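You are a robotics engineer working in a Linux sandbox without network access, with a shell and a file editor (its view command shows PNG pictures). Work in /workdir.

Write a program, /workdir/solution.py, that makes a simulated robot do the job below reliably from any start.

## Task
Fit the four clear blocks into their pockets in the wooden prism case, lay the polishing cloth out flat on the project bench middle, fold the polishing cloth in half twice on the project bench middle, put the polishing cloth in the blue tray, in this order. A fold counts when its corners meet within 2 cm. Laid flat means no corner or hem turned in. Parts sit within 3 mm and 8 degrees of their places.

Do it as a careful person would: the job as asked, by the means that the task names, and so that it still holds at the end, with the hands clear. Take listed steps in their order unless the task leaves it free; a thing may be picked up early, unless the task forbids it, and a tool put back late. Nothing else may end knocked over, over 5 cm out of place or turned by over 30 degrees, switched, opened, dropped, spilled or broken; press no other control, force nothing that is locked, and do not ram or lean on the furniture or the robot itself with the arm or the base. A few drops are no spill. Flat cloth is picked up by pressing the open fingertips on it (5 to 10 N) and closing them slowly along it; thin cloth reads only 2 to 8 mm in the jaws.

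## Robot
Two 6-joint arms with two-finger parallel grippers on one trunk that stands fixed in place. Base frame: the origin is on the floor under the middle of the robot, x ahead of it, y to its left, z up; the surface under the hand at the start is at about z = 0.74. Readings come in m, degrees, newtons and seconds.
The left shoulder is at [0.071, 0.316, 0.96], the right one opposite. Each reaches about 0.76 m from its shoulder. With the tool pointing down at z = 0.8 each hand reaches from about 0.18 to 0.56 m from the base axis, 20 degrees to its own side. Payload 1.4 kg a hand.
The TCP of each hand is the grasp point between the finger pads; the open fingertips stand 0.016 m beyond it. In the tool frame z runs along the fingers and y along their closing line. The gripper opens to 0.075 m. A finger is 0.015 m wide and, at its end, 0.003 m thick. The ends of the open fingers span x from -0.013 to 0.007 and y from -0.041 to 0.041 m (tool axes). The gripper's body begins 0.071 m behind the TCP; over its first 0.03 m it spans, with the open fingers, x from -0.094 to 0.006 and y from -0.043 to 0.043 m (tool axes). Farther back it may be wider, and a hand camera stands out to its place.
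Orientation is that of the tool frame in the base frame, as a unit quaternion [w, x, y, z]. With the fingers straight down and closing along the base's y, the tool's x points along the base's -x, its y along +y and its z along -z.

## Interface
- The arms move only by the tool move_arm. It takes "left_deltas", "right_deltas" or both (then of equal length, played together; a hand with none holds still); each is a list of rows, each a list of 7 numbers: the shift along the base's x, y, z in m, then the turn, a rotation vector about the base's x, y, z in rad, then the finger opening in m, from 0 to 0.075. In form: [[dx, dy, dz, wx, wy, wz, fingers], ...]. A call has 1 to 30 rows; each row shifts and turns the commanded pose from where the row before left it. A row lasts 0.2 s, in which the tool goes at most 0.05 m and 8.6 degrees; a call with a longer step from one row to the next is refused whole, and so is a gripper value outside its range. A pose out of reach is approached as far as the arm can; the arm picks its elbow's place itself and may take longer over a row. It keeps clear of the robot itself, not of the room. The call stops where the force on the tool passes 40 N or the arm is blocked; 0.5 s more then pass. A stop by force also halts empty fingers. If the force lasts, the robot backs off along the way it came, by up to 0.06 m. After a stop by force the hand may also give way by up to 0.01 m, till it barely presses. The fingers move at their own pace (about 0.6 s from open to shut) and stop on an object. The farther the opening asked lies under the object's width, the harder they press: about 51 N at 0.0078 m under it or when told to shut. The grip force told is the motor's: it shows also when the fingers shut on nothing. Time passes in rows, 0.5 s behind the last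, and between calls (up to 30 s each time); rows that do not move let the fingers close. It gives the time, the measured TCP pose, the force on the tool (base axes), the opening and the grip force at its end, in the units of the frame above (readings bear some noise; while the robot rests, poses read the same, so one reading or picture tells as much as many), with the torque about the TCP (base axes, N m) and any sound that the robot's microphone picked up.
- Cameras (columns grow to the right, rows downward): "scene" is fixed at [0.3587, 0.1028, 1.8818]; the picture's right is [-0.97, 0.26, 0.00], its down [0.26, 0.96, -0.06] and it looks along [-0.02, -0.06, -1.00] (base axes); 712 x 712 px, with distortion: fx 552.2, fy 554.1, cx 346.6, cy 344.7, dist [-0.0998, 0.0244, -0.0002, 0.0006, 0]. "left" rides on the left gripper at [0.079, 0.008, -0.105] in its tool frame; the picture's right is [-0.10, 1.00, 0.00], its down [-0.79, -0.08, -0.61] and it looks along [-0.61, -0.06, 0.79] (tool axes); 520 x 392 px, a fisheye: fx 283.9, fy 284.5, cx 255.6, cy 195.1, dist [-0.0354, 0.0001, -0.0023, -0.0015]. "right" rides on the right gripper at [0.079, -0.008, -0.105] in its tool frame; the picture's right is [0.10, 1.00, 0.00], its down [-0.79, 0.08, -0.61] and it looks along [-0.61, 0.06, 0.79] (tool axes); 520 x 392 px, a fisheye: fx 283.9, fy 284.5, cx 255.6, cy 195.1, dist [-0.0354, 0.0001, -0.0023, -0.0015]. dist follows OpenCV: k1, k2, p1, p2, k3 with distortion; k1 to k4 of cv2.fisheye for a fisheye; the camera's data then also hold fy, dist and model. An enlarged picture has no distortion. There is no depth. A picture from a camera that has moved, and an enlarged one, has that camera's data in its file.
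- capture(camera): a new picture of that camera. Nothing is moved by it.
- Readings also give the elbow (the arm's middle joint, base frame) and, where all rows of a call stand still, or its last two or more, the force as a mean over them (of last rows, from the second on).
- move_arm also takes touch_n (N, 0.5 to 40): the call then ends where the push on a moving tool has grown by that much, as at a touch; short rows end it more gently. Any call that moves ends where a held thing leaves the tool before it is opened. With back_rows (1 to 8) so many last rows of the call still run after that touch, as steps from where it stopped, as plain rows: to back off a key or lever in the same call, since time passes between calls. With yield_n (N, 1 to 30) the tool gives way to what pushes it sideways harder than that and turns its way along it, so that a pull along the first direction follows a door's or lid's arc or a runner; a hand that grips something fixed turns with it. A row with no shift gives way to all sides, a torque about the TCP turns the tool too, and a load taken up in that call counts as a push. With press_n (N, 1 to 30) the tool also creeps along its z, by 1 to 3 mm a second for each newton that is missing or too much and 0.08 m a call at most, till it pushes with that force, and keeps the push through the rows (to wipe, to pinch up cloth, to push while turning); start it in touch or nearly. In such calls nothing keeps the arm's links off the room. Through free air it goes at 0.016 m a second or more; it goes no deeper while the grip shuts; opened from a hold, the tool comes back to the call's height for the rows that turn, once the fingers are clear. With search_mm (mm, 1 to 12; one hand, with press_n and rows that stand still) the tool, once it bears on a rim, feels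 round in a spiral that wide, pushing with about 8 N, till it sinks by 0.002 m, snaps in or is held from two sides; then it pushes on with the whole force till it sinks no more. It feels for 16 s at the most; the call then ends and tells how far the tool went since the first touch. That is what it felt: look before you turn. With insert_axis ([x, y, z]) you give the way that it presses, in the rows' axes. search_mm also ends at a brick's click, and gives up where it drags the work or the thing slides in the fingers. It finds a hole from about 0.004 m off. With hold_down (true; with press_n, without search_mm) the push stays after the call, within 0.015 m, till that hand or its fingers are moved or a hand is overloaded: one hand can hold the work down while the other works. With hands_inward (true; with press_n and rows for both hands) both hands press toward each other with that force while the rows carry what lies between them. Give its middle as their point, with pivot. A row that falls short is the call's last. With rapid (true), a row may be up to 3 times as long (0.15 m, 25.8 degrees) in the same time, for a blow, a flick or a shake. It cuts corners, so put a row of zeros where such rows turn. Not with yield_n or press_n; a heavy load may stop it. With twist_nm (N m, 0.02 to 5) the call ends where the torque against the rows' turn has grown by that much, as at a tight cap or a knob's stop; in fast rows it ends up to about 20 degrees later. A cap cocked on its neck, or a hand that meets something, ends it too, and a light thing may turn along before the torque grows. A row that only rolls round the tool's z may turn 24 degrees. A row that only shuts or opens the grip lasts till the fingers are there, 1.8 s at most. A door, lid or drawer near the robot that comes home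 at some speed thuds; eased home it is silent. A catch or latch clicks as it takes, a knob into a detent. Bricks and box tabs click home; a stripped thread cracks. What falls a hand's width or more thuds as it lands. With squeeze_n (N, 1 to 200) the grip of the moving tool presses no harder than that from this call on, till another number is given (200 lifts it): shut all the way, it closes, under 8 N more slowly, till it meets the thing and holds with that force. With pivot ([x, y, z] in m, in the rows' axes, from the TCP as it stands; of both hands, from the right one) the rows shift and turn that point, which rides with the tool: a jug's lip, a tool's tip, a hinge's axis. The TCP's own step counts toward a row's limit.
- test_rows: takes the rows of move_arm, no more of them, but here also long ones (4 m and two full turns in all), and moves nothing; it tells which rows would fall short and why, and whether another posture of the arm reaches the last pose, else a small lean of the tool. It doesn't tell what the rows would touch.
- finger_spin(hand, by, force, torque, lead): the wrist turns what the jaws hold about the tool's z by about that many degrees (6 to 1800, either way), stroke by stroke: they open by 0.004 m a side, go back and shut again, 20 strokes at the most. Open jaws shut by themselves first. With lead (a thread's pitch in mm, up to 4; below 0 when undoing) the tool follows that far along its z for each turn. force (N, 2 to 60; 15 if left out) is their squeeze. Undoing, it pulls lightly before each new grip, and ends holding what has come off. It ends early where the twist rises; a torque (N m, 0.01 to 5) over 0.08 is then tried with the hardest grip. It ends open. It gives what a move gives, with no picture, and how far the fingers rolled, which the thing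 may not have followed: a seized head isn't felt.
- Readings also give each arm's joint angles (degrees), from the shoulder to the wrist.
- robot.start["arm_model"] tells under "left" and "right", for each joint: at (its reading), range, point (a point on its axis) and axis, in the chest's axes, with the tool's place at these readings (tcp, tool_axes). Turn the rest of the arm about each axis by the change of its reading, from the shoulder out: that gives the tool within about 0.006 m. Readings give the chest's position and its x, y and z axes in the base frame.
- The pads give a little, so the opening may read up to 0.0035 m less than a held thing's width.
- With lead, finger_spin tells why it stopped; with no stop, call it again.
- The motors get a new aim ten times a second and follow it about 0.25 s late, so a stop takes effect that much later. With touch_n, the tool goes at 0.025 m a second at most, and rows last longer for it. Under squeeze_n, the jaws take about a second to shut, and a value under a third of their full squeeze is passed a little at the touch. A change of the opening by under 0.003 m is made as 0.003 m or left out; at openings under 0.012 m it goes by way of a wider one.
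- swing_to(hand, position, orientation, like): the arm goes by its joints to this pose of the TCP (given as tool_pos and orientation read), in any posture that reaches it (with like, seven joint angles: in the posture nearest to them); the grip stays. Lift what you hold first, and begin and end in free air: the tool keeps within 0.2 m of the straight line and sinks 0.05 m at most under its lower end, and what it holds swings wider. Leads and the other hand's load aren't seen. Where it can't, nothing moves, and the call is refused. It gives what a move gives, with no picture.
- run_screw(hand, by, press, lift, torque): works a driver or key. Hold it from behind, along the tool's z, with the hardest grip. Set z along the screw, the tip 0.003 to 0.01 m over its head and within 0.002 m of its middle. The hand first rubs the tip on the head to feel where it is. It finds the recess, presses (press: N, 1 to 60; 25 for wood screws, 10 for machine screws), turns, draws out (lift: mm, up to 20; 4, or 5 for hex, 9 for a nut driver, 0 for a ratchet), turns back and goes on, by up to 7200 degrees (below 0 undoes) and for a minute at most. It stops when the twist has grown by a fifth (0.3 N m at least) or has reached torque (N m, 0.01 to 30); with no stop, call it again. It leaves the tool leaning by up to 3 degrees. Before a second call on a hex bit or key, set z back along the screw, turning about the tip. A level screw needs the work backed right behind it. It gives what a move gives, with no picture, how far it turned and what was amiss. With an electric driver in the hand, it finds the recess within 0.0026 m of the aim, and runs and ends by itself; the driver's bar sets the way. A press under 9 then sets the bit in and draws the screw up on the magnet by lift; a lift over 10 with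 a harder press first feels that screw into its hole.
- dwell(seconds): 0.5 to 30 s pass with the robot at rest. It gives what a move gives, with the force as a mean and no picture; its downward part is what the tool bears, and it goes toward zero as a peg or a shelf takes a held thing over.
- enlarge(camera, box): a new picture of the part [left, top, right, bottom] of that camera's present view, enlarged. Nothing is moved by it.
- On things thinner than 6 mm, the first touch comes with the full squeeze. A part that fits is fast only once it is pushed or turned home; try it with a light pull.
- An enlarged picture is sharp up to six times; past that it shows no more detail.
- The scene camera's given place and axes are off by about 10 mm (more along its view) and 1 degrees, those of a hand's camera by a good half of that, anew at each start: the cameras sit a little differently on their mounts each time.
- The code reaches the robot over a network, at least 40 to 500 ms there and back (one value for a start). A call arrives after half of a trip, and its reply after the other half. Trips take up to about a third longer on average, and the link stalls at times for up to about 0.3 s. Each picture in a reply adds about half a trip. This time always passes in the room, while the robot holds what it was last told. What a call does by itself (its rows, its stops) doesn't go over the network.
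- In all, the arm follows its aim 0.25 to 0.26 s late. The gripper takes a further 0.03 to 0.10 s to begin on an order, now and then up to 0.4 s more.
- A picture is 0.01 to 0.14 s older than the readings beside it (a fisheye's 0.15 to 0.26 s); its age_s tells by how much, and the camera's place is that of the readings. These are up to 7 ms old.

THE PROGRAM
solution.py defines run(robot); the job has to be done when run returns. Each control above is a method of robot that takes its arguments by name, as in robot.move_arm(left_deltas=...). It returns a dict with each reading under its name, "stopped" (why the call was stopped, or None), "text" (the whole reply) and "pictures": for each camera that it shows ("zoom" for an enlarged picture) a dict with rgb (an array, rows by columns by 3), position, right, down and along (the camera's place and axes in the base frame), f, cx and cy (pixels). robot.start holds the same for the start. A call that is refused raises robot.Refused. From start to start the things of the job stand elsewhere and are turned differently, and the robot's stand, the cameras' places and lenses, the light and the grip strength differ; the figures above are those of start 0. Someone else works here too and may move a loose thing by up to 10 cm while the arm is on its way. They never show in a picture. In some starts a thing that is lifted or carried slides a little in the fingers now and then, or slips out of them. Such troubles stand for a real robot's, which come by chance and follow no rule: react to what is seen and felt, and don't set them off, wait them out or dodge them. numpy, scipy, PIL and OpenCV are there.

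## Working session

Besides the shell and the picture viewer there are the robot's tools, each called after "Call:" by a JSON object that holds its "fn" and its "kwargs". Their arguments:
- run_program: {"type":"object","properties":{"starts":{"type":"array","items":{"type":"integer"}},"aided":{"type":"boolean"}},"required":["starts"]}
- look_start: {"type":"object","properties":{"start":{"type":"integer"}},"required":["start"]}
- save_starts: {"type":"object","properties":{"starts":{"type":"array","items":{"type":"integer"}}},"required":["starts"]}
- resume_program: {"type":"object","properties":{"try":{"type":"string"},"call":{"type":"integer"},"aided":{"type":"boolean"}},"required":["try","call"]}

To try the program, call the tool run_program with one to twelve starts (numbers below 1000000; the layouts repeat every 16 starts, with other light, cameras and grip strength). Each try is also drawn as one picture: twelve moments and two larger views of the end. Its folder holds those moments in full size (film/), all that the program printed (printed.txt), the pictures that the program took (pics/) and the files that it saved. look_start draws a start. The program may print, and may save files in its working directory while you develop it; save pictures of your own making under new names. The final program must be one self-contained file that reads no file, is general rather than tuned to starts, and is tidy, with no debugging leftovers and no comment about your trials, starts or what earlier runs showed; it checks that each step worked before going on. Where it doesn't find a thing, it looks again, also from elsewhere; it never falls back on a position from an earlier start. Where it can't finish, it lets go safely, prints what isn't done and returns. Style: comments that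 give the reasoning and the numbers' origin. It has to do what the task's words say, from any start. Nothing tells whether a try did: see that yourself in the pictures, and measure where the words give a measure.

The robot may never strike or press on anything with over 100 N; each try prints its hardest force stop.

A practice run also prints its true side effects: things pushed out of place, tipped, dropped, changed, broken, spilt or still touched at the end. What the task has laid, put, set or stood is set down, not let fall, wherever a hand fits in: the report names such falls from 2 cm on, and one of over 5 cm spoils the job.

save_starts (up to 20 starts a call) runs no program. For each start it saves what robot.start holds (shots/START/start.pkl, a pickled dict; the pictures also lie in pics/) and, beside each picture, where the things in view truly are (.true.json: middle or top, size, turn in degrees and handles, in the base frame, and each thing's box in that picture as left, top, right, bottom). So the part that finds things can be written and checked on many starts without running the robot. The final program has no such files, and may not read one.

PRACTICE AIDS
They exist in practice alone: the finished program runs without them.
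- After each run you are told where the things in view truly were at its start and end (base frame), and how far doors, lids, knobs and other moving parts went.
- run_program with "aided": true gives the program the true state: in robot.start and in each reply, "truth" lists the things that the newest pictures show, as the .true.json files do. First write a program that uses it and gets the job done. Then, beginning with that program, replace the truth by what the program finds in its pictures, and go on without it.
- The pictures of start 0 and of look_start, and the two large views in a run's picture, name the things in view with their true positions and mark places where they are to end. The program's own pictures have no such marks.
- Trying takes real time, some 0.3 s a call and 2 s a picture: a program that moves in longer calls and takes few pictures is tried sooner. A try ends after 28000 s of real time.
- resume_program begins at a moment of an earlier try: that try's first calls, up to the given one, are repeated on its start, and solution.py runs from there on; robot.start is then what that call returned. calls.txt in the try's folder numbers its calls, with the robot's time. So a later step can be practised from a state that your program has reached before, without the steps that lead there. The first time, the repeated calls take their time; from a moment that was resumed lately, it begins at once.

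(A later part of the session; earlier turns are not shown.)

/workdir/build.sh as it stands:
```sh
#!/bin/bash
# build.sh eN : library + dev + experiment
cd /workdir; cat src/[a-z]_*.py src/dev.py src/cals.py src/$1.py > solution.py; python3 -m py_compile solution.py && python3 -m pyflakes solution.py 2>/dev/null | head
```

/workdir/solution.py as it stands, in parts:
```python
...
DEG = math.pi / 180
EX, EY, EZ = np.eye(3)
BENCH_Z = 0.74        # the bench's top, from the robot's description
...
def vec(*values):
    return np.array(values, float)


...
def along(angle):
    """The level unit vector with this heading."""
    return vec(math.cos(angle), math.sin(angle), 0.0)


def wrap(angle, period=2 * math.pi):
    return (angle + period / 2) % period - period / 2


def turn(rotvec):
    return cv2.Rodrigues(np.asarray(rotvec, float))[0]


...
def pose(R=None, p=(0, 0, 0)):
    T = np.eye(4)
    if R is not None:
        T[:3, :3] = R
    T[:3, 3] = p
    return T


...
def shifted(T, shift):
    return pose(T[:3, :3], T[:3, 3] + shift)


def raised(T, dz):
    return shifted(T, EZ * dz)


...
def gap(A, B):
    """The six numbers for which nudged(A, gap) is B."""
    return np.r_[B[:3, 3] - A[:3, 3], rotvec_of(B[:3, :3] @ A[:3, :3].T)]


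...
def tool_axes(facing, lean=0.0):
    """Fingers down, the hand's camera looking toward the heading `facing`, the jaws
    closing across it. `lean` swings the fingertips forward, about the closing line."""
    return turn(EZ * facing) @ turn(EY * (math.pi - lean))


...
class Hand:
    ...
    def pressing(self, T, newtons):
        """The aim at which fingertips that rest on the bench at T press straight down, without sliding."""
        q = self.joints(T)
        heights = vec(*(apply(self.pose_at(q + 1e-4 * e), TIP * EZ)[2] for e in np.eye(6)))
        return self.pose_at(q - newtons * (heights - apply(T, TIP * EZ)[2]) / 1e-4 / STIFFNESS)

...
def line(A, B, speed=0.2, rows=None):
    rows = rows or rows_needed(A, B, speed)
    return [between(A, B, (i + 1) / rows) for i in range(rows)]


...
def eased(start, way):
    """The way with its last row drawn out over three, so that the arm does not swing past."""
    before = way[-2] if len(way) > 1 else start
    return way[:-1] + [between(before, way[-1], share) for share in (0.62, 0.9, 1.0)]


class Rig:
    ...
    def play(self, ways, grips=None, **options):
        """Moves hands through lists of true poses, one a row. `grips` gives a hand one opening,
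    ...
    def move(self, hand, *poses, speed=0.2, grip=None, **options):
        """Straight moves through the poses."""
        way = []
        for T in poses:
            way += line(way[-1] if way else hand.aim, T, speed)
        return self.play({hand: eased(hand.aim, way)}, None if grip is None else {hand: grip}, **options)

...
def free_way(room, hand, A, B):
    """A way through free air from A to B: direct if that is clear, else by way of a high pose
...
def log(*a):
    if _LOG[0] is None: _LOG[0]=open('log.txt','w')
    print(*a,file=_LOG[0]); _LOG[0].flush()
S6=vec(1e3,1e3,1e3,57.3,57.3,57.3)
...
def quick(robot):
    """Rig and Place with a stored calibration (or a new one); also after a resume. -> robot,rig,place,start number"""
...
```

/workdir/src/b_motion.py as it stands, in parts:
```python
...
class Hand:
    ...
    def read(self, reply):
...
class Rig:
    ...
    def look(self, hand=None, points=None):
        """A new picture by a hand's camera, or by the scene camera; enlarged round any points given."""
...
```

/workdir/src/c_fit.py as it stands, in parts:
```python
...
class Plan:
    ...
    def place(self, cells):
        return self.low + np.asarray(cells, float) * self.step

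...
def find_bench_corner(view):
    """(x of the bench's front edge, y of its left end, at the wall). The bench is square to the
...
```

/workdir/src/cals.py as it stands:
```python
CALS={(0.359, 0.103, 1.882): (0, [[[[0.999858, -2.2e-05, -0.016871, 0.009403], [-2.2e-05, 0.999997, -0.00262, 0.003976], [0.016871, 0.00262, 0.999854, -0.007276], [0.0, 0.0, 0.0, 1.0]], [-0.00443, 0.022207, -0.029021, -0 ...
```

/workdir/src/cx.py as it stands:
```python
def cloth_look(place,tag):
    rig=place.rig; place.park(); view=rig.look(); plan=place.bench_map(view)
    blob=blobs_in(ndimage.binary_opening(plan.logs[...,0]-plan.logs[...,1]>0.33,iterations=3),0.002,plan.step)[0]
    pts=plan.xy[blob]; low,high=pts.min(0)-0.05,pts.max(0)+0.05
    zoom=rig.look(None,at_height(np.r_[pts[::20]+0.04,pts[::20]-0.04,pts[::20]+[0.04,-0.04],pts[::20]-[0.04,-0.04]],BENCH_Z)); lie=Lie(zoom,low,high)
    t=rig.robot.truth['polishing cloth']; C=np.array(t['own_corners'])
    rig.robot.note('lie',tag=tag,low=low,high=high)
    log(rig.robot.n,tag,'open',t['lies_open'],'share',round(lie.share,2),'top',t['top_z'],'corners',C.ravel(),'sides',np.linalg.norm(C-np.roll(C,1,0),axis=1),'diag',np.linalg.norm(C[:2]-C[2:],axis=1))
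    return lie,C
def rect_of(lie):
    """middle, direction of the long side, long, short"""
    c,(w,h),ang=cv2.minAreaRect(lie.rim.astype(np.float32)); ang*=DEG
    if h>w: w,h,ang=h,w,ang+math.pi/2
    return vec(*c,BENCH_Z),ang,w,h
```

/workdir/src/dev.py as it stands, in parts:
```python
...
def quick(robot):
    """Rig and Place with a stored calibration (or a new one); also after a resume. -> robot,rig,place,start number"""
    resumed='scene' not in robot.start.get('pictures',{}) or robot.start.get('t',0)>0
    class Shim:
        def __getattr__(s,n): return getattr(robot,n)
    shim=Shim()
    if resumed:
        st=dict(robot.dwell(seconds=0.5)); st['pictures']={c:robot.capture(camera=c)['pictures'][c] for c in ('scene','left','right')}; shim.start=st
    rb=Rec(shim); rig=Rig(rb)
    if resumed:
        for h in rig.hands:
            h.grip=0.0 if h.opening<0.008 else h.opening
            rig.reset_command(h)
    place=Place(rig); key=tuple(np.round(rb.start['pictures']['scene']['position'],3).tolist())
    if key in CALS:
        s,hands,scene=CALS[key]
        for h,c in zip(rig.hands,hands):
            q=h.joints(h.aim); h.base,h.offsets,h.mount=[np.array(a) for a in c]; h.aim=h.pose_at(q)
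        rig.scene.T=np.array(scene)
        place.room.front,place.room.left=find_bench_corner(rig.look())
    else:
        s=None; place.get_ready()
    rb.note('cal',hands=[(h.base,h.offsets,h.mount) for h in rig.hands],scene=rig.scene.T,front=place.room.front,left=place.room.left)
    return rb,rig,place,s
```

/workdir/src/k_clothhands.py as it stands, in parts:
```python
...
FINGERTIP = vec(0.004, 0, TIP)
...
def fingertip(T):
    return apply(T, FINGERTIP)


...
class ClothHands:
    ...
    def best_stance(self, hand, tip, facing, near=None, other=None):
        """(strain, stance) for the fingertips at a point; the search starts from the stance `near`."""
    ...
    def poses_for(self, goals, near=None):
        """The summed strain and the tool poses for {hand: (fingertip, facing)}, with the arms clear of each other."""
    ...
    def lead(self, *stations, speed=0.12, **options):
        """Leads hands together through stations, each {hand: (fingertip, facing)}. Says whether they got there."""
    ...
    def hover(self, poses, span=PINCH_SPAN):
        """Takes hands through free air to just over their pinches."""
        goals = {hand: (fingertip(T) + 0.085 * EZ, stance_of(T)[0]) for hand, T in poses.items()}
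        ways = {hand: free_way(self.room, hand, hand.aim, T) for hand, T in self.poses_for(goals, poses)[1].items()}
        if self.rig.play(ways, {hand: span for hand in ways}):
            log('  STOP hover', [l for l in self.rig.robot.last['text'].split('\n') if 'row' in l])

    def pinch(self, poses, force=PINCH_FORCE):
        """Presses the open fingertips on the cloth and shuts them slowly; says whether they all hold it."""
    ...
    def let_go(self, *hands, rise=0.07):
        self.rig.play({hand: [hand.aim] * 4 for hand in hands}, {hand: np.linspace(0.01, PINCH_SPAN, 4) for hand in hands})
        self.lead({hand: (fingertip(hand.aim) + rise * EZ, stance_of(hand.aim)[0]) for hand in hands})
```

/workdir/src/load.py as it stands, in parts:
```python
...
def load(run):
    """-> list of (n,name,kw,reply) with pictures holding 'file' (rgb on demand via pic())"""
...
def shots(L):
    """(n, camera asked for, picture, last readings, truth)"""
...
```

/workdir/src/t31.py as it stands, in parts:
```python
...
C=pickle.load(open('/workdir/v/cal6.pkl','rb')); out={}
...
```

```bash
cd /workdir/src; cat t31.py; sed -n 1,292p c_fit.py | sed -n 1,150p
```

```text
from rp import *
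import pickle
C=pickle.load(open('/workdir/v/cal6.pkl','rb')); out={}
def key(L): return tuple(np.round(L[0][3]['pictures']['scene']['position'],3).tolist())
for s in C:
    L=load(f'/workdir/runs/006_start{s}'); print(s,[type(x).__name__ for x in C[s]])
    out[key(L)]=(s,[[np.round(a,6).tolist() for a in h] for h in C[s][0]],np.round(C[s][1],6).tolist())
for f in sorted(glob.glob('/workdir/runs/0*_start*/log.pkl')):
    d=os.path.dirname(f); L=load(d); cal=[kw for n,name,kw,r in L if name=='note:cal' and 'hands' in kw]
    if cal and L[0][3].get('pictures'):
        s=int(d.split('start')[1]); out[key(L)]=(s,[[np.round(a,6).tolist() for a in h] for h in cal[0]['hands']],np.round(cal[0]['scene'],6).tolist())
print(sorted(v[0] for v in out.values()))
open('/workdir/src/cals.py','w').write('CALS='+repr(out)+'\n')


# ---------------------------------------------------------------------------
# Rigid things: their shapes, and fitting these to the edges in pictures.
# Sizes were measured in enlarged pictures of the things.
# ---------------------------------------------------------------------------

def arc(radius, first, last, pieces):
    angles = np.linspace(first, last, pieces + 1) * DEG
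    return radius * np.c_[np.cos(angles), np.sin(angles)]


def rectangle(length, width):
    return np.array([[1, 1], [-1, 1], [-1, -1], [1, -1]]) * vec(length, width) / 2


def sides_of(polygon):
    """Unit directions and outward normals of an anticlockwise polygon's sides."""
    ways = np.roll(polygon, -1, 0) - polygon
    ways = ways / np.linalg.norm(ways, axis=1, keepdims=True)
    return ways, np.c_[ways[:, 1], -ways[:, 0]]


def outside_by(polygon, points):
    """How far points lie beyond the sides of a convex polygon (below 0: inside)."""
    normals = sides_of(polygon)[1]
    return (np.asarray(points)[..., :2] @ normals.T - (polygon * normals).sum(1)).max(-1)


def widened(polygon, by):
    normals = sides_of(polygon)[1]
    before = np.roll(normals, 1, 0)
    return polygon + by * (normals + before) / (1 + (normals * before).sum(1, keepdims=True))


def at_height(points, z):
    return np.c_[points, np.broadcast_to(z, len(points))]


def round_the_rim(polygon, spacing):
    """Points along a polygon's sides, with each one's side direction and outward normal (3D)."""
    lengths = np.linalg.norm(np.roll(polygon, -1, 0) - polygon, axis=1)
    counts = np.maximum(1, (lengths / spacing).astype(int))
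    side = np.repeat(np.arange(len(polygon)), counts)
    share = np.concatenate([(np.arange(n) + 0.5) / n for n in counts])
    ways, normals = sides_of(polygon)
    return (polygon[side] + ways[side] * (share * lengths[side])[:, None],
            at_height(ways[side], 0), at_height(normals[side], 0))


def warmth(rgb):
    """Red against blue: high on wood and bench, low on foam and tray."""
    return (rgb[..., 0] - rgb[..., 2]) / (rgb.sum(-1) + 30)


def lack_of_tint(rgb):
    """Red against green: the clear blocks lower it on bench, wood and foam alike."""
    return 2 * (rgb[..., 0] - rgb[..., 1]) / (rgb.sum(-1) + 30)


def darkness(rgb):
    return -0.15 * np.log(rgb.sum(-1) + 30)


class Prism:
    """An upright convex prism. Like every shape here, it tells by `edges` where a camera at `eye`
    sees its colour end: points, the edge's direction there, and the way in which its `cue` rises."""

    def __init__(self, outline, bottom, top, spacing=0.01, taper=0.0, cue=warmth):
        self.outline, self.bottom, self.top, self.cue = outline, bottom, top, cue
        self.corners = np.r_[at_height(outline, bottom), at_height(outline, top)]
        self.radius = np.linalg.norm(outline, axis=1).max()
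        self.normals = sides_of(outline)[1]
        self.reaches = (outline * self.normals).sum(1)
        # The wire frame: points on all edges, the edge's direction, and the normals of its two faces.
        points, ways, normals = round_the_rim(outline, spacing)
        walls, up = normals - EZ * taper / (top - bottom), np.tile(EZ, (len(points), 1))
        parts = [(at_height(points, top), ways, walls, up),
                 (at_height(points, bottom) - taper * normals, ways, walls, -up)]
        sides = at_height(self.normals, 0)
        for z in np.arange(bottom + spacing / 2, top, spacing):
            parts.append((at_height(outline, z), np.tile(EZ, (len(outline), 1)), sides, np.roll(sides, 1, 0)))
        self.wire = [np.concatenate(column) for column in zip(*parts)]

    def edges(self, eye):
        points, ways, first, second = self.wire
        on_outline = ((eye - points) * first).sum(1) * ((eye - points) * second).sum(1) < 0
        return points[on_outline], ways[on_outline], (first + second)[on_outline]

    def distance(self, points):
        """About how far points of the prism's own frame lie outside it."""
        z = points[..., 2]
        return np.maximum((points[..., :2] @ self.normals.T - self.reaches).max(-1), np.maximum(z - self.top, self.bottom - z))


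BLOCK_HEIGHT, BOARD_HEIGHT = 0.026, 0.012
OUTLINES = {                  # about each block's centre of mass
    "triangle": arc(0.052 / math.sqrt(3), 90, 330, 2),
    "half-round": arc(0.028, 0, 180, 12) - vec(0, 0.012),
    "oblong": rectangle(0.056, 0.028),
    "round": arc(0.019, 0, 337.5, 15),
}


def block_shape(name, spacing=0.002):
    """A block as it shows in pictures: its pale edges make it look a little small."""
    outline = widened(OUTLINES[name], 0 if name == "oblong" else -0.00025)
    return Prism(outline, 0.0004 - BLOCK_HEIGHT / 2, BLOCK_HEIGHT / 2 - 0.0004, spacing, cue=lack_of_tint)


BLOCKS = {name: block_shape(name) for name in OUTLINES}
SYMMETRY = {"triangle": 3, "half-round": 1, "oblong": 2, "round": 16}


class CaseShape:
    """The prism case: a wooden frame round dark foam, with four pale-floored pockets."""
    FLOOR, FOAM, FRAME = 0.008, 0.019, 0.021
    POCKETS = {"triangle": vec(-0.042, 0.030), "half-round": vec(0.042, 0.036),
               "oblong": vec(-0.042, -0.036), "round": vec(0.042, -0.034)}

    def __init__(self):
        self.box = Prism(rectangle(0.176, 0.146), 0, self.FRAME, 0.01)
        self.radius, self.cue = self.box.radius, warmth
        self.foam = rectangle(0.164, 0.134)
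        self.holes = {name: widened(OUTLINES[name], 0.001) + middle for name, middle in self.POCKETS.items()}
        self.rims = {name: round_the_rim(hole, 0.003) for name, hole in self.holes.items()}
        self.frame_rim = round_the_rim(self.foam, 0.003)
        self.filled = set()

    def edges(self, eye):
        points, ways, normals = self.frame_rim
        parts = [(at_height(points, self.FRAME), ways, normals)]
        for name in self.holes.keys() - self.filled:
            # The floor shows between the near rim and the foot of the far wall.
            points, ways, normals = self.rims[name]
            wall_seen = ((eye[:2] - points) * normals[:, :2]).sum(1) < 0
            z, other = np.where(wall_seen, self.FLOOR, self.FOAM), np.where(wall_seen, self.FOAM, self.FLOOR)
            sight = points + (eye[:2] - points) * ((other - z) / (eye[2] - z))[:, None]
            keep = outside_by(self.holes[name], sight - 0.002 * normals[:, :2]) < -0.001
            parts.append((at_height(points, z)[keep], ways[keep], -normals[keep]))
        return [np.concatenate(column) for column in zip(*parts)]

    def patches(self):
        """Polygons and their brightness, seen from above against a bench of brightness 1."""
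        return [(self.box.outline, 0.6), (self.foam, 0.0)] + [(hole, 0.7) for hole in self.holes.values()]


TRAY_SIDE, TRAY_HEIGHT = 0.259, 0.025
TRAY = Prism(np.concatenate([arc(0.01, 90 * i, 90 * i + 90, 3) + corner
                             for i, corner in enumerate(rectangle(TRAY_SIDE - 0.02, TRAY_SIDE - 0.02))]),
```

```bash
cd /workdir/src; python3 - <<'E'
s=open('t31.py').read()
s=s.replace("np.round(C[s][1],6).tolist())\n","np.round(C[s][1],6).tolist(),None)\n")
s=s.replace("if cal and L[0][3].get('pictures'):","if cal and L[0][3].get('pictures') and L[0][3].get('t',0)==0:")
s=s.replace("np.round(cal[0]['scene'],6).tolist())","np.round(cal[0]['scene'],6).tolist(),(float(cal[0]['front']),float(cal[0]['left'])) if 'front' in cal[0] else None)")
s=s.replace("print(sorted(v[0] for v in out.values()))","print(sorted((v[0],v[3]) for v in out.values()))")
open('t31.py','w').write(s)
s=open('dev.py').read()
s=s.replace("s,hands,scene=CALS[key]","s,hands,scene,corner=CALS[key]").replace("place.room.front,place.room.left=find_bench_corner(rig.look())","place.room.front,place.room.left=corner or find_bench_corner(rig.look())")
open('dev.py','w').write(s)
E
python3 t31.py | tail -1; cd ..; cat src/cx.py src/e10b.py > src/e10.py; ./build.sh e10
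```

```text
[(0, (0.261, 0.6980000000000007)), (1, (0.14400000000000002, 0.7970000000000008)), (2, (0.20700000000000002, 0.8480000000000009)), (3, (0.14100000000000001, 0.7970000000000008)), (5, (0.255, 0.7010000000000007)), (7, (0.243, 0.7250000000000008)), (9, (0.138, 0.8540000000000009)), (10, (0.258, 0.6980000000000007)), (12, (0.21, 0.8420000000000009))]
```

Call:
{"fn": "resume_program", "kwargs": {"try": "runs/012_start0", "call": 79, "aided": true}}

```text
start 0: the program ran to its end; ended at 414 s after 61 calls; force stops 0; side effects: none; picture: runs/014_start0/film.png
truly, at the start (base frame, m): wooden prism case middle [0.608, 0.378, 0.75], turned 172.0 degrees; triangular prism middle [0.346, 0.395, 0.765], turned -70.0 degrees; half-round block middle [0.266, 0.523, 0.754], turned -86.0 degrees; oblong block middle [0.436, 0.367, 0.765], turned -126.0 degrees; round block middle [0.458, 0.475, 0.759], turned -96.0 degrees; polishing cloth middle [0.446, 0.063, 0.764], its own corners [[0.435, 0.18, 0.741], [0.477, 0.101, 0.741], [0.435, -0.082, 0.741], [0.411, 0.116, 0.776]], 17% lying open; cloth tray top [0.451, -0.242, 0.744], turned -96.0 degrees; prism board middle [0.369, 0.438, 0.746], turned -90.0 degrees; blue tray middle [0.451, -0.242, 0.752], turned -96.0 degrees
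truly, at the end (base frame, m): wooden prism case middle [0.608, 0.378, 0.75], turned 172.0 degrees; triangular prism middle [0.346, 0.395, 0.765], turned -70.0 degrees; half-round block middle [0.266, 0.523, 0.754], turned -86.0 degrees; oblong block middle [0.436, 0.367, 0.765], turned -126.0 degrees; round block middle [0.458, 0.475, 0.759], turned -96.0 degrees; polishing cloth middle [0.373, 0.086, 0.75], its own corners [[0.468, 0.0, 0.741], [0.497, 0.088, 0.744], [0.435, 0.105, 0.749], [0.43, 0.017, 0.741]], 27% lying open; project bench middle top [0.49, 0.108, 0.74], turned -90.0 degrees; cloth tray top [0.451, -0.242, 0.744], turned -96.0 degrees; prism board middle [0.369, 0.438, 0.746], turned -90.0 degrees
```

```bash
cd /workdir; cat runs/014_start0/log.txt; cd src; SIZE=500 python3 cm.py 014 0
```

```text
find tray [ 0.4591 -0.2401  0.7408] 83.42414651229126 0.9538461538461539
find case [0.618  0.3792 0.7448] 171.92728288523764 0.9648648648648649
8 flat open 0.94 share 0.99 top 0.756 corners [ 0.643  0.253  0.741  0.307  0.273  0.746  0.291 -0.068  0.754  0.627 -0.08   0.741] sides [0.3334 0.3366 0.3415 0.3365] diag [0.4766 0.4765]
rect [0.4735 0.0949 0.74  ] 87.0643310546875 0.34633976221084595 0.3528696298599243
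strain [(np.float64(1.2), 0), (np.float64(19.7), 3.141592653589793)]
   12 right shut [-3.1 -0.3  0.7 -0.3  0.4 -0.2] F [-0.07  0.14  9.45] 0.0018 [87. 10.]
   12 left shut [-4.  -0.5 -2.   0.2  0.6  0.1] F [0.14 0.16 9.82] 0.0018 [87. 10.]
   up [0.0018, 0.0018]
hang 0.0018 0.0018
24 fold1 open 0.49 share 0.51 top 0.756 corners [ 0.637  0.046  0.741  0.631  0.052  0.741  0.304 -0.045  0.741  0.309 -0.077  0.741] sides [0.3503 0.0085 0.3411 0.0324] diag [0.3452 0.3469]
rect [0.452  0.0637 0.74  ] 110.4389591217041 0.35376641154289246 0.1785041242837906
strain [(np.float64(4.5), 0), (np.float64(1.1), 3.141592653589793)]
   29 right shut [-0.2  0.7  1.6 -0.7 -0.1 -0.4] F [-0.43  0.07 10.11] 0.0018 [110.  16.]
   29 left shut [-3.   0.7 -2.4  0.6  0.4  0.4] F [-0.79  0.56 11.09] 0.0017 [-70.  37.]
   up [0.0018, 0.0017]
   35 right shut [-0.4 -3.1 -0.1 -1.7 -0.3 -0.3] F [-0.06 -0.07 18.42] 0.0073 [110.  16.]
   35 left shut [-3.   2.1 -3.5  0.8  0.8  0.5] F [-1.32  0.71 20.41] 0.0051 [-70.  37.]
   up [0.0026, 0.0021]
   41 right shut [ 1.2  1.4  0.8 -0.5 -0.6 -0.1] F [-0.89 -0.36 12.41] 0.0078 [110.  16.]
   41 left shut [-5.   2.2 -2.6  1.   0.9  0.7] F [-0.45  1.31 14.41] 0.0023 [-70.  37.]
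   up [0.0076, 0.0023]
   47 left shut [-15.    3.1  -5.1   0.4   4.1   1.1] F [-0.92  0.92 24.14] 0.0037 [-70.  37.]
   up [0.0027]
hang 0.0027 0.0076
57 fold2 open 0.27 share 0.27 top 0.775 corners [0.468 0.    0.741 0.497 0.088 0.744 0.435 0.105 0.749 0.43  0.017 0.741] sides [0.0416 0.0927 0.0645 0.0885] diag [0.1104 0.0977]
end 57 698.4770538806915
```

View /workdir/v/a.png

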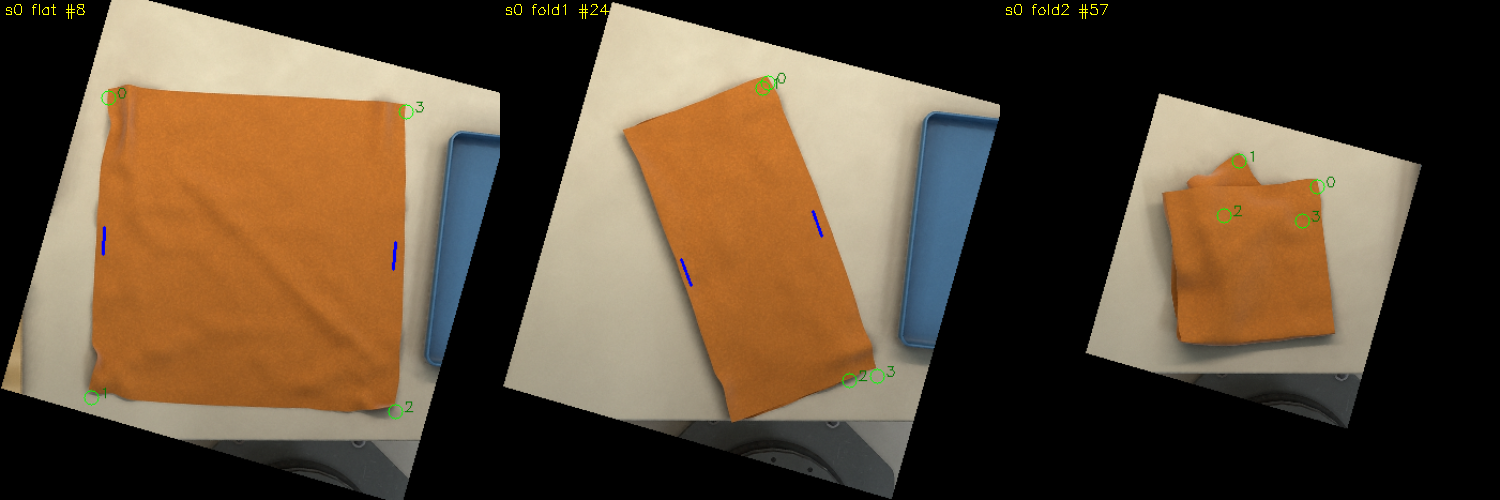

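```bash
cd /workdir; ls runs/014_start0/pics runs/014_start0/film; cat runs/014_start0/calls.txt | sed -n 80,150p | tr '\n' ';'; python3 - <<'E'
from PIL import Image
import glob,os,numpy as np
fs=sorted([f for f in glob.glob('runs/014_start0/pics/*.png') if 'left' in f or 'right' in f],key=lambda f:int(os.path.basename(f).split('_')[0]))[-4:]
print(fs)
ims=[np.array(Image.open(f).convert('RGB')) for f in fs]
Image.fromarray(np.vstack([np.hstack(ims[:2]),np.hstack(ims[2:])])).save('v/a.png')
E
```

```text
runs/014_start0/film:
00_260s.png
01_261s.png
02_265s.png
03_266s.png
04_282s.png
05_300s.png
06_329s.png
07_348s.png
08_368s.png
09_387s.png
10_413s.png
11_414s.png

runs/014_start0/pics:
107_zoom.json
107_zoom.png
109_scene.json
109_scene.png
110_left.json
110_left.png
111_right.json
111_right.png
114_scene.json
114_scene.png
115_zoom.json
115_zoom.png
116_scene.json
116_scene.png
117_zoom.json
117_zoom.png
118_scene.json
118_scene.png
119_zoom.json
119_zoom.png
128_left.json
128_left.png
129_right.json
129_right.png
136_scene.json
136_scene.png
137_zoom.json
137_zoom.png
166_left.json
166_left.png
167_right.json
167_right.png
174_scene.json
174_scene.png
175_zoom.json
175_zoom.png
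80 261.2 s dwell;81 261.4 s capture;82 261.7 s capture;83 261.9 s capture;84 262.9 s swing_to;85 263.8 s swing_to;86 264.0 s capture;87 264.5 s enlarge;88 265.0 s capture;89 265.7 s enlarge;90 266.2 s capture;91 266.6 s enlarge;92 273.9 s move_arm;93 275.1 s move_arm;94 276.9 s move_arm;95 281.8 s move_arm;96 283.1 s move_arm;97 289.5 s move_arm;98 294.4 s move_arm;99 294.6 s capture;100 294.8 s capture;101 299.9 s move_arm;102 301.8 s move_arm;103 304.0 s move_arm;104 308.1 s move_arm;105 311.8 s move_arm;106 311.9 s capture;107 312.2 s enlarge;108 317.5 s move_arm;109 321.2 s move_arm;110 322.3 s move_arm;111 324.1 s move_arm;112 327.9 s move_arm;113 329.1 s move_arm;114 331.1 s move_arm;115 332.6 s move_arm;116 333.7 s move_arm;117 335.7 s move_arm;118 344.2 s move_arm;119 346.0 s move_arm;120 348.2 s move_arm;121 349.9 s move_arm;122 351.2 s move_arm;123 353.2 s move_arm;124 362.7 s move_arm;125 364.0 s move_arm;126 365.7 s move_arm;127 367.6 s move_arm;128 368.9 s move_arm;129 370.8 s move_arm;130 374.7 s move_arm;131 376.0 s move_arm;132 381.2 s move_arm;133 381.6 s capture;134 381.9 s capture;135 387.4 s move_arm;136 403.6 s move_arm;137 406.4 s move_arm;138 413.3 s move_arm;139 413.5 s capture;140 413.8 s enlarge;['runs/014_start0/pics/128_left.png', 'runs/014_start0/pics/129_right.png', 'runs/014_start0/pics/166_left.png', 'runs/014_start0/pics/167_right.png']
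```

View /workdir/v/a.png

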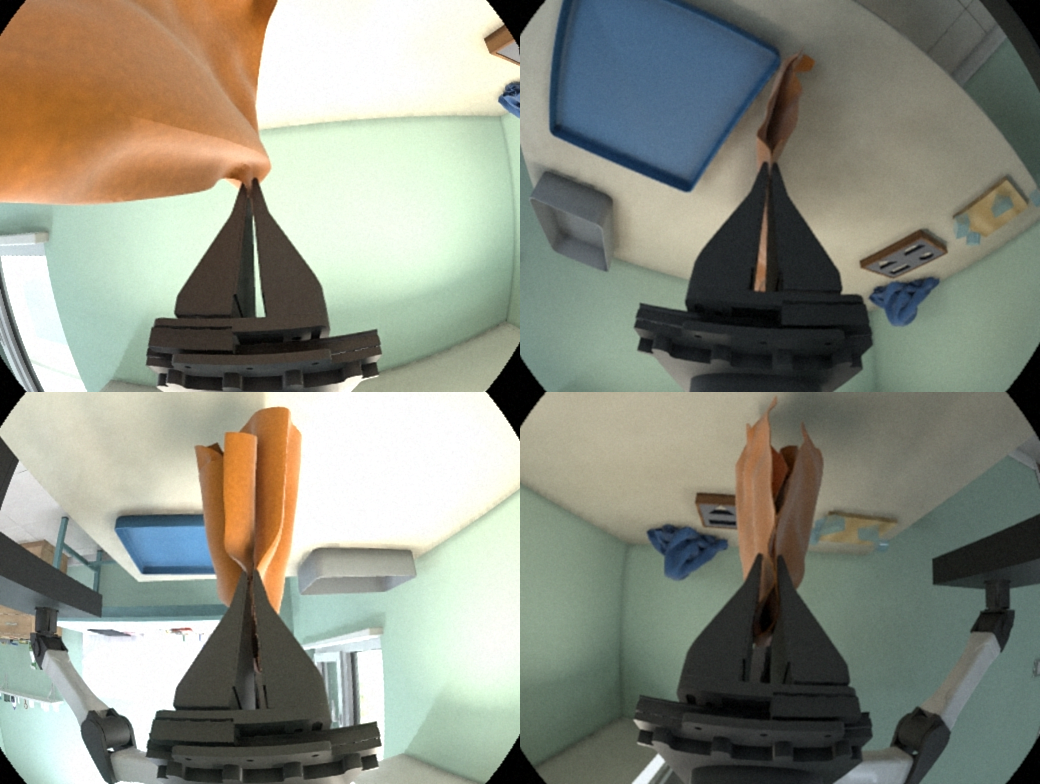

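```bash
cd /workdir/src
python3 - <<'E'
from load import *
L=load('/workdir/runs/014_start0'); t=0
for n,name,kw,r in L:
    if name=='move_arm':
        k=[v for a,v in kw.items() if 'deltas' in a][0]
        if r['t']-t>0.2*len(k)+1.6: print(n,len(k),round(r['t']-t,1),[round(x[6],3) for x in k],r['text'][:300].replace('\n',' | '))
    t=r.get('t',t)
E
```

```text
9 26 10.1 [0.04, 0.04, 0.04, 0.04, 0.04, 0.04, 0.04, 0.04, 0.04, 0.04, 0.04, 0.04, 0.04, 0.04, 0.04, 0.04, 0.04, 0.04, 0.04, 0.04, 0.04, 0.04, 0.04, 0.04, 0.04, 0.04] t: 273.9 | left_tool_pos: [0.4713, 0.2589, 0.8396] | left_orientation: [0.046, -0.69, 0.717, 0.085] | left_force: [-1.9, -0.4, -0.3] | left_wrist_torque: [0.02, 0.02, -0.03] | left_opening: 0.0396 | left_grasp_force: 0.0 | left_joint angles: [3.9, 39.5, 0.0, 82.5, 61.7, 100.5, 92.1] | left_elbow: [0.248, 0.2868, 1.
12 14 4.9 [0.04, 0.04, 0.04, 0.04, 0.04, 0.04, 0.04, 0.034, 0.029, 0.023, 0.017, 0.011, 0.006, 0.0] t: 281.8 | left_tool_pos: [0.4681, 0.2588, 0.7558] | left_orientation: [0.045, -0.693, 0.714, 0.09] | left_force: [-0.7, 0.2, 10.1] | left_mean force: [0.14, 0.16, 9.82] | left_wrist_torque: [-0.03, -0.01, 0.01] | left_opening: 0.0018 | left_grasp_force: 51.3 | left_joint angles: [4.0, 47.6, 0.0, 89.2, 47.6, 100.7,
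14 21 6.4 [0.0, 0.0, 0.0, 0.0, 0.0, 0.0, 0.0, 0.0, 0.0, 0.0, 0.0, 0.0, 0.0, 0.0, 0.0, 0.0, 0.0, 0.0, 0.0, 0.0, 0.0] t: 289.5 | left_tool_pos: [0.5597, 0.1347, 0.927] | left_orientation: [-0.164, -0.673, 0.704, -0.155] | left_force: [-0.8, 0.8, -0.8] | left_wrist_torque: [-0.01, 0.03, 0.02] | left_opening: 0.0018 | left_grasp_force: 51.1 | left_joint angles: [5.9, 66.4, 0.0, 22.3, 89.7, 63.9, 93.7] | left_elbow: [0.3209, 0.273, 1
18 17 5.5 [0.0, 0.0, 0.0, 0.0, 0.0, 0.0, 0.0, 0.0, 0.0, 0.0, 0.0, 0.0, 0.0, 0.0, 0.0, 0.0, 0.0] t: 299.9 | left_tool_pos: [0.5657, 0.1948, 0.762] | left_orientation: [0.153, -0.172, 0.972, 0.042] | left_force: [3.3, -0.9, -0.4] | left_wrist_torque: [-0.02, 0.03, -0.03] | left_opening: 0.0018 | left_grasp_force: 51.1 | left_joint angles: [12.8, 61.8, 0.0, 60.4, 43.3, 101.1, 31.5] | left_elbow: [0.3057, 0.244, 
25 16 5.7 [0.04, 0.04, 0.04, 0.04, 0.04, 0.04, 0.04, 0.04, 0.04, 0.04, 0.04, 0.04, 0.04, 0.04, 0.04, 0.04] t: 317.5 | left_tool_pos: [0.4102, 0.2431, 0.8581] | left_orientation: [0.197, 0.384, 0.889, -0.152] | left_force: [0.1, 0.4, 0.8] | left_wrist_torque: [-0.01, 0.01, -0.01] | left_opening: 0.0395 | left_grasp_force: 0.2 | left_joint angles: [2.4, 16.7, 0.0, 114.7, 32.7, 65.7, -40.9] | left_elbow: [0.156, 0.2961, 1.
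35 14 8.5 [0.04, 0.04, 0.04, 0.04, 0.04, 0.04, 0.04, 0.034, 0.029, 0.023, 0.017, 0.011, 0.006, 0.0] t: 344.2 | left_tool_pos: [0.4078, 0.1499, 0.7504] | left_orientation: [0.222, 0.522, 0.802, -0.188] | left_force: [-1.1, 0.7, 20.9] | left_mean force: [-1.32, 0.71, 20.41] | left_wrist_torque: [-0.06, -0.09, -0.05] | left_opening: 0.0051 | left_grasp_force: 5.1 | left_joint angles: [15.7, 33.9, 0.0, 121.1, 5.3, 61
41 14 9.5 [0.06, 0.06, 0.06, 0.06, 0.06, 0.06, 0.06, 0.051, 0.043, 0.034, 0.026, 0.017, 0.009, 0.0] t: 362.7 | left_tool_pos: [0.4071, 0.1465, 0.7513] | left_orientation: [0.22, 0.523, 0.802, -0.187] | left_force: [0.1, 1.7, 14.4] | left_mean force: [-0.45, 1.31, 14.41] | left_wrist_torque: [-0.04, -0.03, -0.02] | left_opening: 0.0023 | left_grasp_force: 45.1 | left_joint angles: [16.3, 33.7, 0.0, 121.0, 5.5, 62.
49 17 5.2 [0.0, 0.0, 0.0, 0.0, 0.0, 0.0, 0.0, 0.0, 0.0, 0.0, 0.0, 0.0, 0.0, 0.0, 0.0, 0.0, 0.0] t: 381.2 | left_tool_pos: [0.5386, 0.1513, 0.9356] | left_orientation: [0.214, 0.6, 0.735, -0.233] | left_force: [0.3, -1.9, -1.0] | left_wrist_torque: [0.06, 0.04, 0.04] | left_opening: 0.0027 | left_grasp_force: 42.0 | left_joint angles: [9.9, 51.9, 0.0, 41.7, 76.8, 54.3, -65.4] | left_elbow: [0.2839, 0.2609, 1.1
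52 18 6.2 [0.0, 0.0, 0.0, 0.0, 0.0, 0.0, 0.0, 0.0, 0.0, 0.0, 0.0, 0.0, 0.0, 0.0, 0.0, 0.0, 0.0, 0.0] t: 387.4 | left_tool_pos: [0.3323, 0.1596, 0.7646] | left_orientation: [0.199, 0.659, 0.682, -0.248] | left_force: [1.1, 0.4, -0.9] | left_wrist_torque: [-0.01, 0.04, 0.05] | left_opening: 0.0027 | left_grasp_force: 41.8 | left_joint angles: [15.0, 25.3, 0.0, 131.5, 16.0, 53.6, -70.8] | left_elbow: [0.1881, 0.2659,
53 4 16.2 [0.01, 0.02, 0.03, 0.04] t: 403.6 | left_tool_pos: [0.3312, 0.1601, 0.7642] | left_orientation: [0.197, 0.659, 0.682, -0.247] | left_force: [-0.4, 0.7, 0.4] | left_mean force: [0.58, 0.06, -0.05] | left_wrist_torque: [-0.01, 0.05, 0.0] | left_opening: 0.0404 | left_grasp_force: 0.0 | left_joint angles: [15.0, 25.2, 0.0, 131.7, 16.0, 53.8, 
```

```bash
cd /workdir/src; cat > e11b.py <<'E'
def line_station(ch,mid,ang,span,facings):
    """hands on a line with heading ang (from right to left)"""
    return {h:(mid+along(ang)*h.sign*span/2,ang+f) for h,f in facings.items()}
def scoop_poses(ch,hand,edge,outward,facing,span,out,roll,still):
    """poses while the jaws shut; the outer fingertip starts `out` beyond the edge, on the bench"""
    ch.facing_play=3*DEG; st,stance=ch.best_stance(hand,edge,facing)
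    R=tool_axes(facing,stance[1]); sg=np.sign(R[:,1]@outward); R=turn(np.cross(EZ,outward)*roll)@R
    Ts=[]; gs=np.linspace(span,0,9)
    for g in gs:
        outer=edge+outward*(out-(span-g)*(1+still)/2)
        Ts.append(pose(R,outer-R@(FINGERTIP+sg*EY*(g/2+0.0015))))
    return st,Ts,gs
def scoop(ch,hand,edge,outward,facing,span=0.04,out=0.006,roll=2.5*DEG,still=1,force=8):
    rig=ch.rig; st,Ts,gs=scoop_poses(ch,hand,edge,outward,facing,span,out,roll,still)
    rig.play({hand:eased(hand.aim,free_way(ch.room,hand,hand.aim,raised(Ts[0],0.05)) if np.linalg.norm(gap(hand.aim,Ts[0])[:3])>0.15 else line(hand.aim,raised(Ts[0],0.04)))+eased(raised(Ts[0],0.04),line(raised(Ts[0],0.04),raised(Ts[0],0.01),rows=3))},{hand:span})
    miss=np.clip(gap(hand.aim,hand.at)[:3],-0.004,0.004)*vec(1,1,0); Ts=[shifted(T,-miss) for T in Ts]
    rig.play({hand:line(hand.aim,Ts[0],rows=2)+line(Ts[0],hand.pressing(Ts[0],force),rows=3)})
    log('  down',(gap(Ts[0],hand.at)*S6).round(1),hand.force); rig.look(hand)
    rig.play({hand:[hand.pressing(T,force) for T in Ts[1:]]+[hand.pressing(Ts[-1],force)]},{hand:np.r_[gs[1:],0]})
    log('  ',rig.robot.n,'shut',(gap(Ts[-1],hand.at)*S6).round(1),hand.force,hand.opening); rig.look(hand)
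    rig.play({hand:line(hand.aim,Ts[-1],rows=2)+[raised(Ts[-1],0.012)]})
    return Ts
def run(robot):
    robot,rig,place,s=quick(robot); L,R=rig.hands; room=place.room; ch=ClothHands(place)
    try:
        lie,C=cloth_look(place,'flat'); c,ang,w,h=rect_of(lie); a=wrap(ang,math.pi/2)+math.pi/2
        span=0.325; F={R:0.0,L:0.0}; ch.facing_play=8*DEG
        st,G=ch.poses_for(line_station(ch,c,a,span,F)); ch.hover(G); ch.pinch(G)
        end=vec(0.53,c[1],BENCH_Z); ch.facing_play=20*DEG
        def S(x,z): return line_station(ch,end+EX*x+EZ*z,90*DEG,span,F)
        ch.lead(line_station(ch,c+0.10*EZ,a,span,F),S(-0.17,0.19),S(-0.25,0.19),S(-0.19,0.15),S(-0.02,0.02),S(0,0.007),speed=0.12)
        ch.let_go(L,R)
        trials=[(0.115,dict(roll=7*DEG,force=6)),(-0.115,dict(still=0)),(0.06,dict(span=0.028,roll=5*DEG)),(-0.06,dict(span=0.055,roll=4*DEG)),(0,dict())]
        lie,C=cloth_look(place,'fold1'); c,ang,w,h=rect_of(lie); ang=wrap(ang-math.pi/2,math.pi)+math.pi/2; u=along(ang); o=along(ang+math.pi/2); log('rect',c,ang/DEG,w,h)
        for dy,kw in trials:
            near=lie.rim[(np.abs((lie.rim-c[:2])@u[:2]-dy)<0.006)&((lie.rim-c[:2])@o[:2]>0)].mean(0); edge=vec(*near,BENCH_Z)
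            log('trial',dy,kw,edge); Ts=scoop(ch,R,edge,o,ang,**kw)
            rig.move(R,raised(Ts[-1],0.04),speed=0.08); log('   up',R.opening); rig.look(R)
            if dy==0: break
            back=shifted(Ts[-1],o*0.012)
            rig.move(R,raised(back,0.005),speed=0.08); rig.play({R:[R.aim]*2+line(R.aim,raised(R.aim,0.04),rows=2)},{R:0.04})
        # fold 2
        rig.move(R,raised(Ts[-1],0.008),speed=0.08)
        ch.facing_play=8*DEG; far=c-o*(h/2-0.012); st,G=ch.poses_for({L:(far,ang-math.pi/2),R:(fingertip(R.aim),ang)}); log('strain',st); G={L:G[L]}
        ch.hover(G); ch.pinch(G); ch.facing_play=15*DEG
        pR,pL=fingertip(R.aim)*vec(1,1,0)+EZ*BENCH_Z,far; pR=pR+o*0.006
        def S(y,z): return {R:(pR+u*y+EZ*z,ang),L:(pL+u*y+EZ*z,ang-math.pi/2)}
        ch.lead(S(0.03,0.10),S(0.12,0.2)); rig.look(R); rig.look(L); log('hang',L.opening,R.opening)
        ch.lead(S(0.16,0.19),S(0.10,0.15),S(-0.07,0.02),S(-0.09,0.008)); ch.let_go(L,R)
        lie,C=cloth_look(place,'fold2')
    except Exception:
        import traceback; log(traceback.format_exc())
    log('end',robot.n,_tm.time()-robot.t0)
E
sed -i 's/np.linspace(0.01, PINCH_SPAN, 4) for hand in hands/np.linspace(0.016, PINCH_SPAN, 4) for hand in hands/' k_clothhands.py
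cat cx.py e11b.py > e11.py; cd ..; ./build.sh e11; python3 -c "import ast;ast.parse(open('solution.py').read())"
```

```text
(no output)
```

Call:
{"fn": "resume_program", "kwargs": {"try": "runs/012_start0", "call": 79, "aided": true}}

```text
start 0: the program ran to its end; ended at 414 s after 83 calls; force stops 0; side effects: none; picture: runs/015_start0/film.png
truly, at the start (base frame, m): wooden prism case middle [0.608, 0.378, 0.75], turned 172.0 degrees; triangular prism middle [0.346, 0.395, 0.765], turned -70.0 degrees; half-round block middle [0.266, 0.523, 0.754], turned -86.0 degrees; oblong block middle [0.436, 0.367, 0.765], turned -126.0 degrees; round block middle [0.458, 0.475, 0.759], turned -96.0 degrees; polishing cloth middle [0.446, 0.063, 0.764], its own corners [[0.435, 0.18, 0.741], [0.477, 0.101, 0.741], [0.435, -0.082, 0.741], [0.411, 0.116, 0.776]], 17% lying open; cloth tray top [0.451, -0.242, 0.744], turned -96.0 degrees; prism board middle [0.369, 0.438, 0.746], turned -90.0 degrees; blue tray middle [0.451, -0.242, 0.752], turned -96.0 degrees
truly, at the end (base frame, m): wooden prism case middle [0.608, 0.378, 0.75], turned 172.0 degrees; triangular prism middle [0.346, 0.395, 0.765], turned -70.0 degrees; half-round block middle [0.266, 0.523, 0.754], turned -86.0 degrees; oblong block middle [0.436, 0.367, 0.765], turned -126.0 degrees; round block middle [0.458, 0.475, 0.759], turned -96.0 degrees; polishing cloth middle [0.385, 0.142, 0.755], its own corners [[0.313, 0.188, 0.741], [0.304, 0.162, 0.746], [0.322, 0.121, 0.741], [0.298, 0.177, 0.741]], 17% lying open; project bench middle top [0.49, 0.108, 0.74], turned -90.0 degrees; cloth tray top [0.451, -0.242, 0.744], turned -96.0 degrees; prism board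 middle [0.369, 0.438, 0.746], turned -90.0 degrees
```

```bash
cd /workdir; cat runs/015_start0/log.txt; cd src; SIZE=500 python3 cm.py 015 0; cat > hm.py <<'E'
# hand-camera montage: python3 hm.py runfolder [camera] ; env CROP=l,t,r,b K=scale COLS FIRST LAST
import sys,os,cv2; from load import *
L=load('/workdir/runs/'+sys.argv[1]); cams=sys.argv[2:] or ['left','right']; ims=[]
l,t,r,b=map(int,os.environ.get('CROP','160,70,360,230').split(',')); k=float(os.environ.get('K',2)); cols=int(os.environ.get('COLS',3))
for n,cam,p,last,tr in shots(L):
    if cam in cams and int(os.environ.get('FIRST',0))<=n<=int(os.environ.get('LAST',9999)):
        im=cv2.resize(pic(p)['rgb'][t:b,l:r],None,fx=k,fy=k,interpolation=cv2.INTER_CUBIC); cv2.putText(im,f'{n} {cam} {last[cam+"_opening"]}',(4,14),0,.5,(0,255,0)); ims.append(im)
ims+=[ims[0]*0]*(-len(ims)%cols); Image.fromarray(np.vstack([np.hstack(ims[i:i+cols]) for i in range(0,len(ims),cols)])).save('/workdir/v/b.png')
E
python3 hm.py 015_start0
```

```text
4 flat open 0.94 share 0.99 top 0.756 corners [ 0.643  0.253  0.741  0.307  0.273  0.746  0.291 -0.068  0.754  0.627 -0.08   0.741] sides [0.3334 0.3366 0.3415 0.3365] diag [0.4766 0.4765]
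   7 right shut [-2.4 -0.6  0.5 -0.4  0.1 -0.1] F [ 0.29  0.5  11.35] 0.0018 [87. 10.]
   7 left shut [-4.3 -0.6 -1.9  0.4  0.7  0.3] F [ 0.43  0.11 11.02] 0.0018 [87. 10.]
   up [0.0018, 0.0018]
15 fold1 open 0.5 share 0.51 top 0.756 corners [ 0.363  0.271  0.741  0.364  0.267  0.747  0.368 -0.079  0.755  0.363 -0.084  0.741] sides [0.355  0.0073 0.3461 0.0157] diag [0.3503 0.3511]
rect [0.4511 0.0966 0.74  ] 89.82688903808594 0.35460254549980164 0.1768360435962677
trial 0.115 {'roll': 0.12217304763960307, 'force': 6} [0.364  0.2115 0.74  ]
  down [-3.4 -0.4  1.9 -0.6  0.4 -0.4] [-0.7 -1.8  7.7]
   20 shut [-11.1   1.9   3.2   0.3   1.6   0.5] [-2.8 -2.   7.8] 0.0019
   up 0.0019
trial -0.115 {'still': 0} [ 0.366  -0.0185  0.74  ]
  down [-3.3 -0.6  0.6 -0.3  0.3  0. ] [0.4 0.2 9. ]
   30 shut [-7.7 -2.4  0.7 -0.6  1.4 -0.4] [-1.7 -0.2 13.8] 0.0033
   up 0.0017
trial 0.06 {'span': 0.028, 'roll': 0.08726646259971647} [0.363  0.1565 0.74  ]
  down [-1.4 -2.1  0.8 -0.4  0.   0.1] [1.5 0.7 9.7]
   40 shut [-12.7  -0.8   1.8  -0.8   1.9   0.1] [-2.1 -2.3 11. ] 0.0019
   up 0.0019
trial -0.06 {'span': 0.055, 'roll': 0.06981317007977318} [0.3653 0.0365 0.74  ]
  down [-2.7 -0.2  1.4 -0.1  0.1 -0. ] [ 2.3  2.3 11.1]
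   50 shut [-19.5  -2.9   1.1  -1.    3.8  -0.2] [-3.6 -1.6 11.5] 0.0017
   up 0.0017
trial 0 {} [0.363  0.0965 0.74  ]
  down [-1.9 -2.1  0.4 -0.3  0.2  0. ] [ 1.9  1.8 10.9]
   60 shut [-11.5  -2.5   1.1  -1.1   1.9   0.3] [-2.7 -0.7  9.4] 0.0075
   up 0.0075
strain 113.84719215859927
  STOP hover ['left hand out of reach, approached as far as the arm can: row 20 (row 20: the arm would meet the other arm; short by 0.019 m and 1.0 degrees)']
   68 left shut [-11.8 130.2 103.7   0.7   0.7   8.4] F [-2.2  0.4  0.4] 0.0399 [-0. 11.]
   up [0.0399]
  strained [ 0.3932  0.2173  0.94    1.5678  0.5279  0.2163  0.94   -0.003 ] [array([89.8269, 66.    ]), array([-11.1731,  19.    ])]
hang 0.0399 0.0075
  strained [ 0.3933  0.2273  0.91    1.5678  0.5279  0.2263  0.91   -0.003 ] [array([89.8269, 66.    ]), array([-11.1731,  19.    ])]
  strained [ 0.3932  0.1973  0.89    1.5678  0.5278  0.1963  0.89   -0.003 ] [array([91.8269, 59.    ]), array([-50.1731,  61.    ])]
  strained [ 0.3928  0.0698  0.7925  1.5678  0.5274  0.0688  0.7925 -0.003 ] [array([85.8269, 24.    ]), array([ 1.8269, 15.    ])]
  strained [ 0.3927  0.0273  0.76    1.5678  0.5273  0.0263  0.76   -0.003 ] [array([89.8269, 24.    ]), array([-2.1731, 17.    ])]
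  strained [ 0.3926  0.0073  0.748   1.5678  0.5273  0.0063  0.748  -0.003 ] [array([99.8269, 41.    ]), array([-15.1731,  24.    ])]
  STOP stopped in row 14 (left hand): the arm was blocked (hand on the other arm); the commanded pose is now the measured one ['stopped in row 14 (left hand): the arm was blocked (hand on the other arm); the commanded pose is now the measured one']
79 fold2 open 0.17 share 0.16 top 0.787 corners [0.313 0.188 0.741 0.304 0.162 0.746 0.322 0.121 0.741 0.298 0.177 0.741] sides [0.0186 0.028  0.0451 0.0609] diag [0.0676 0.0169]
end 79 483.0250279903412
```

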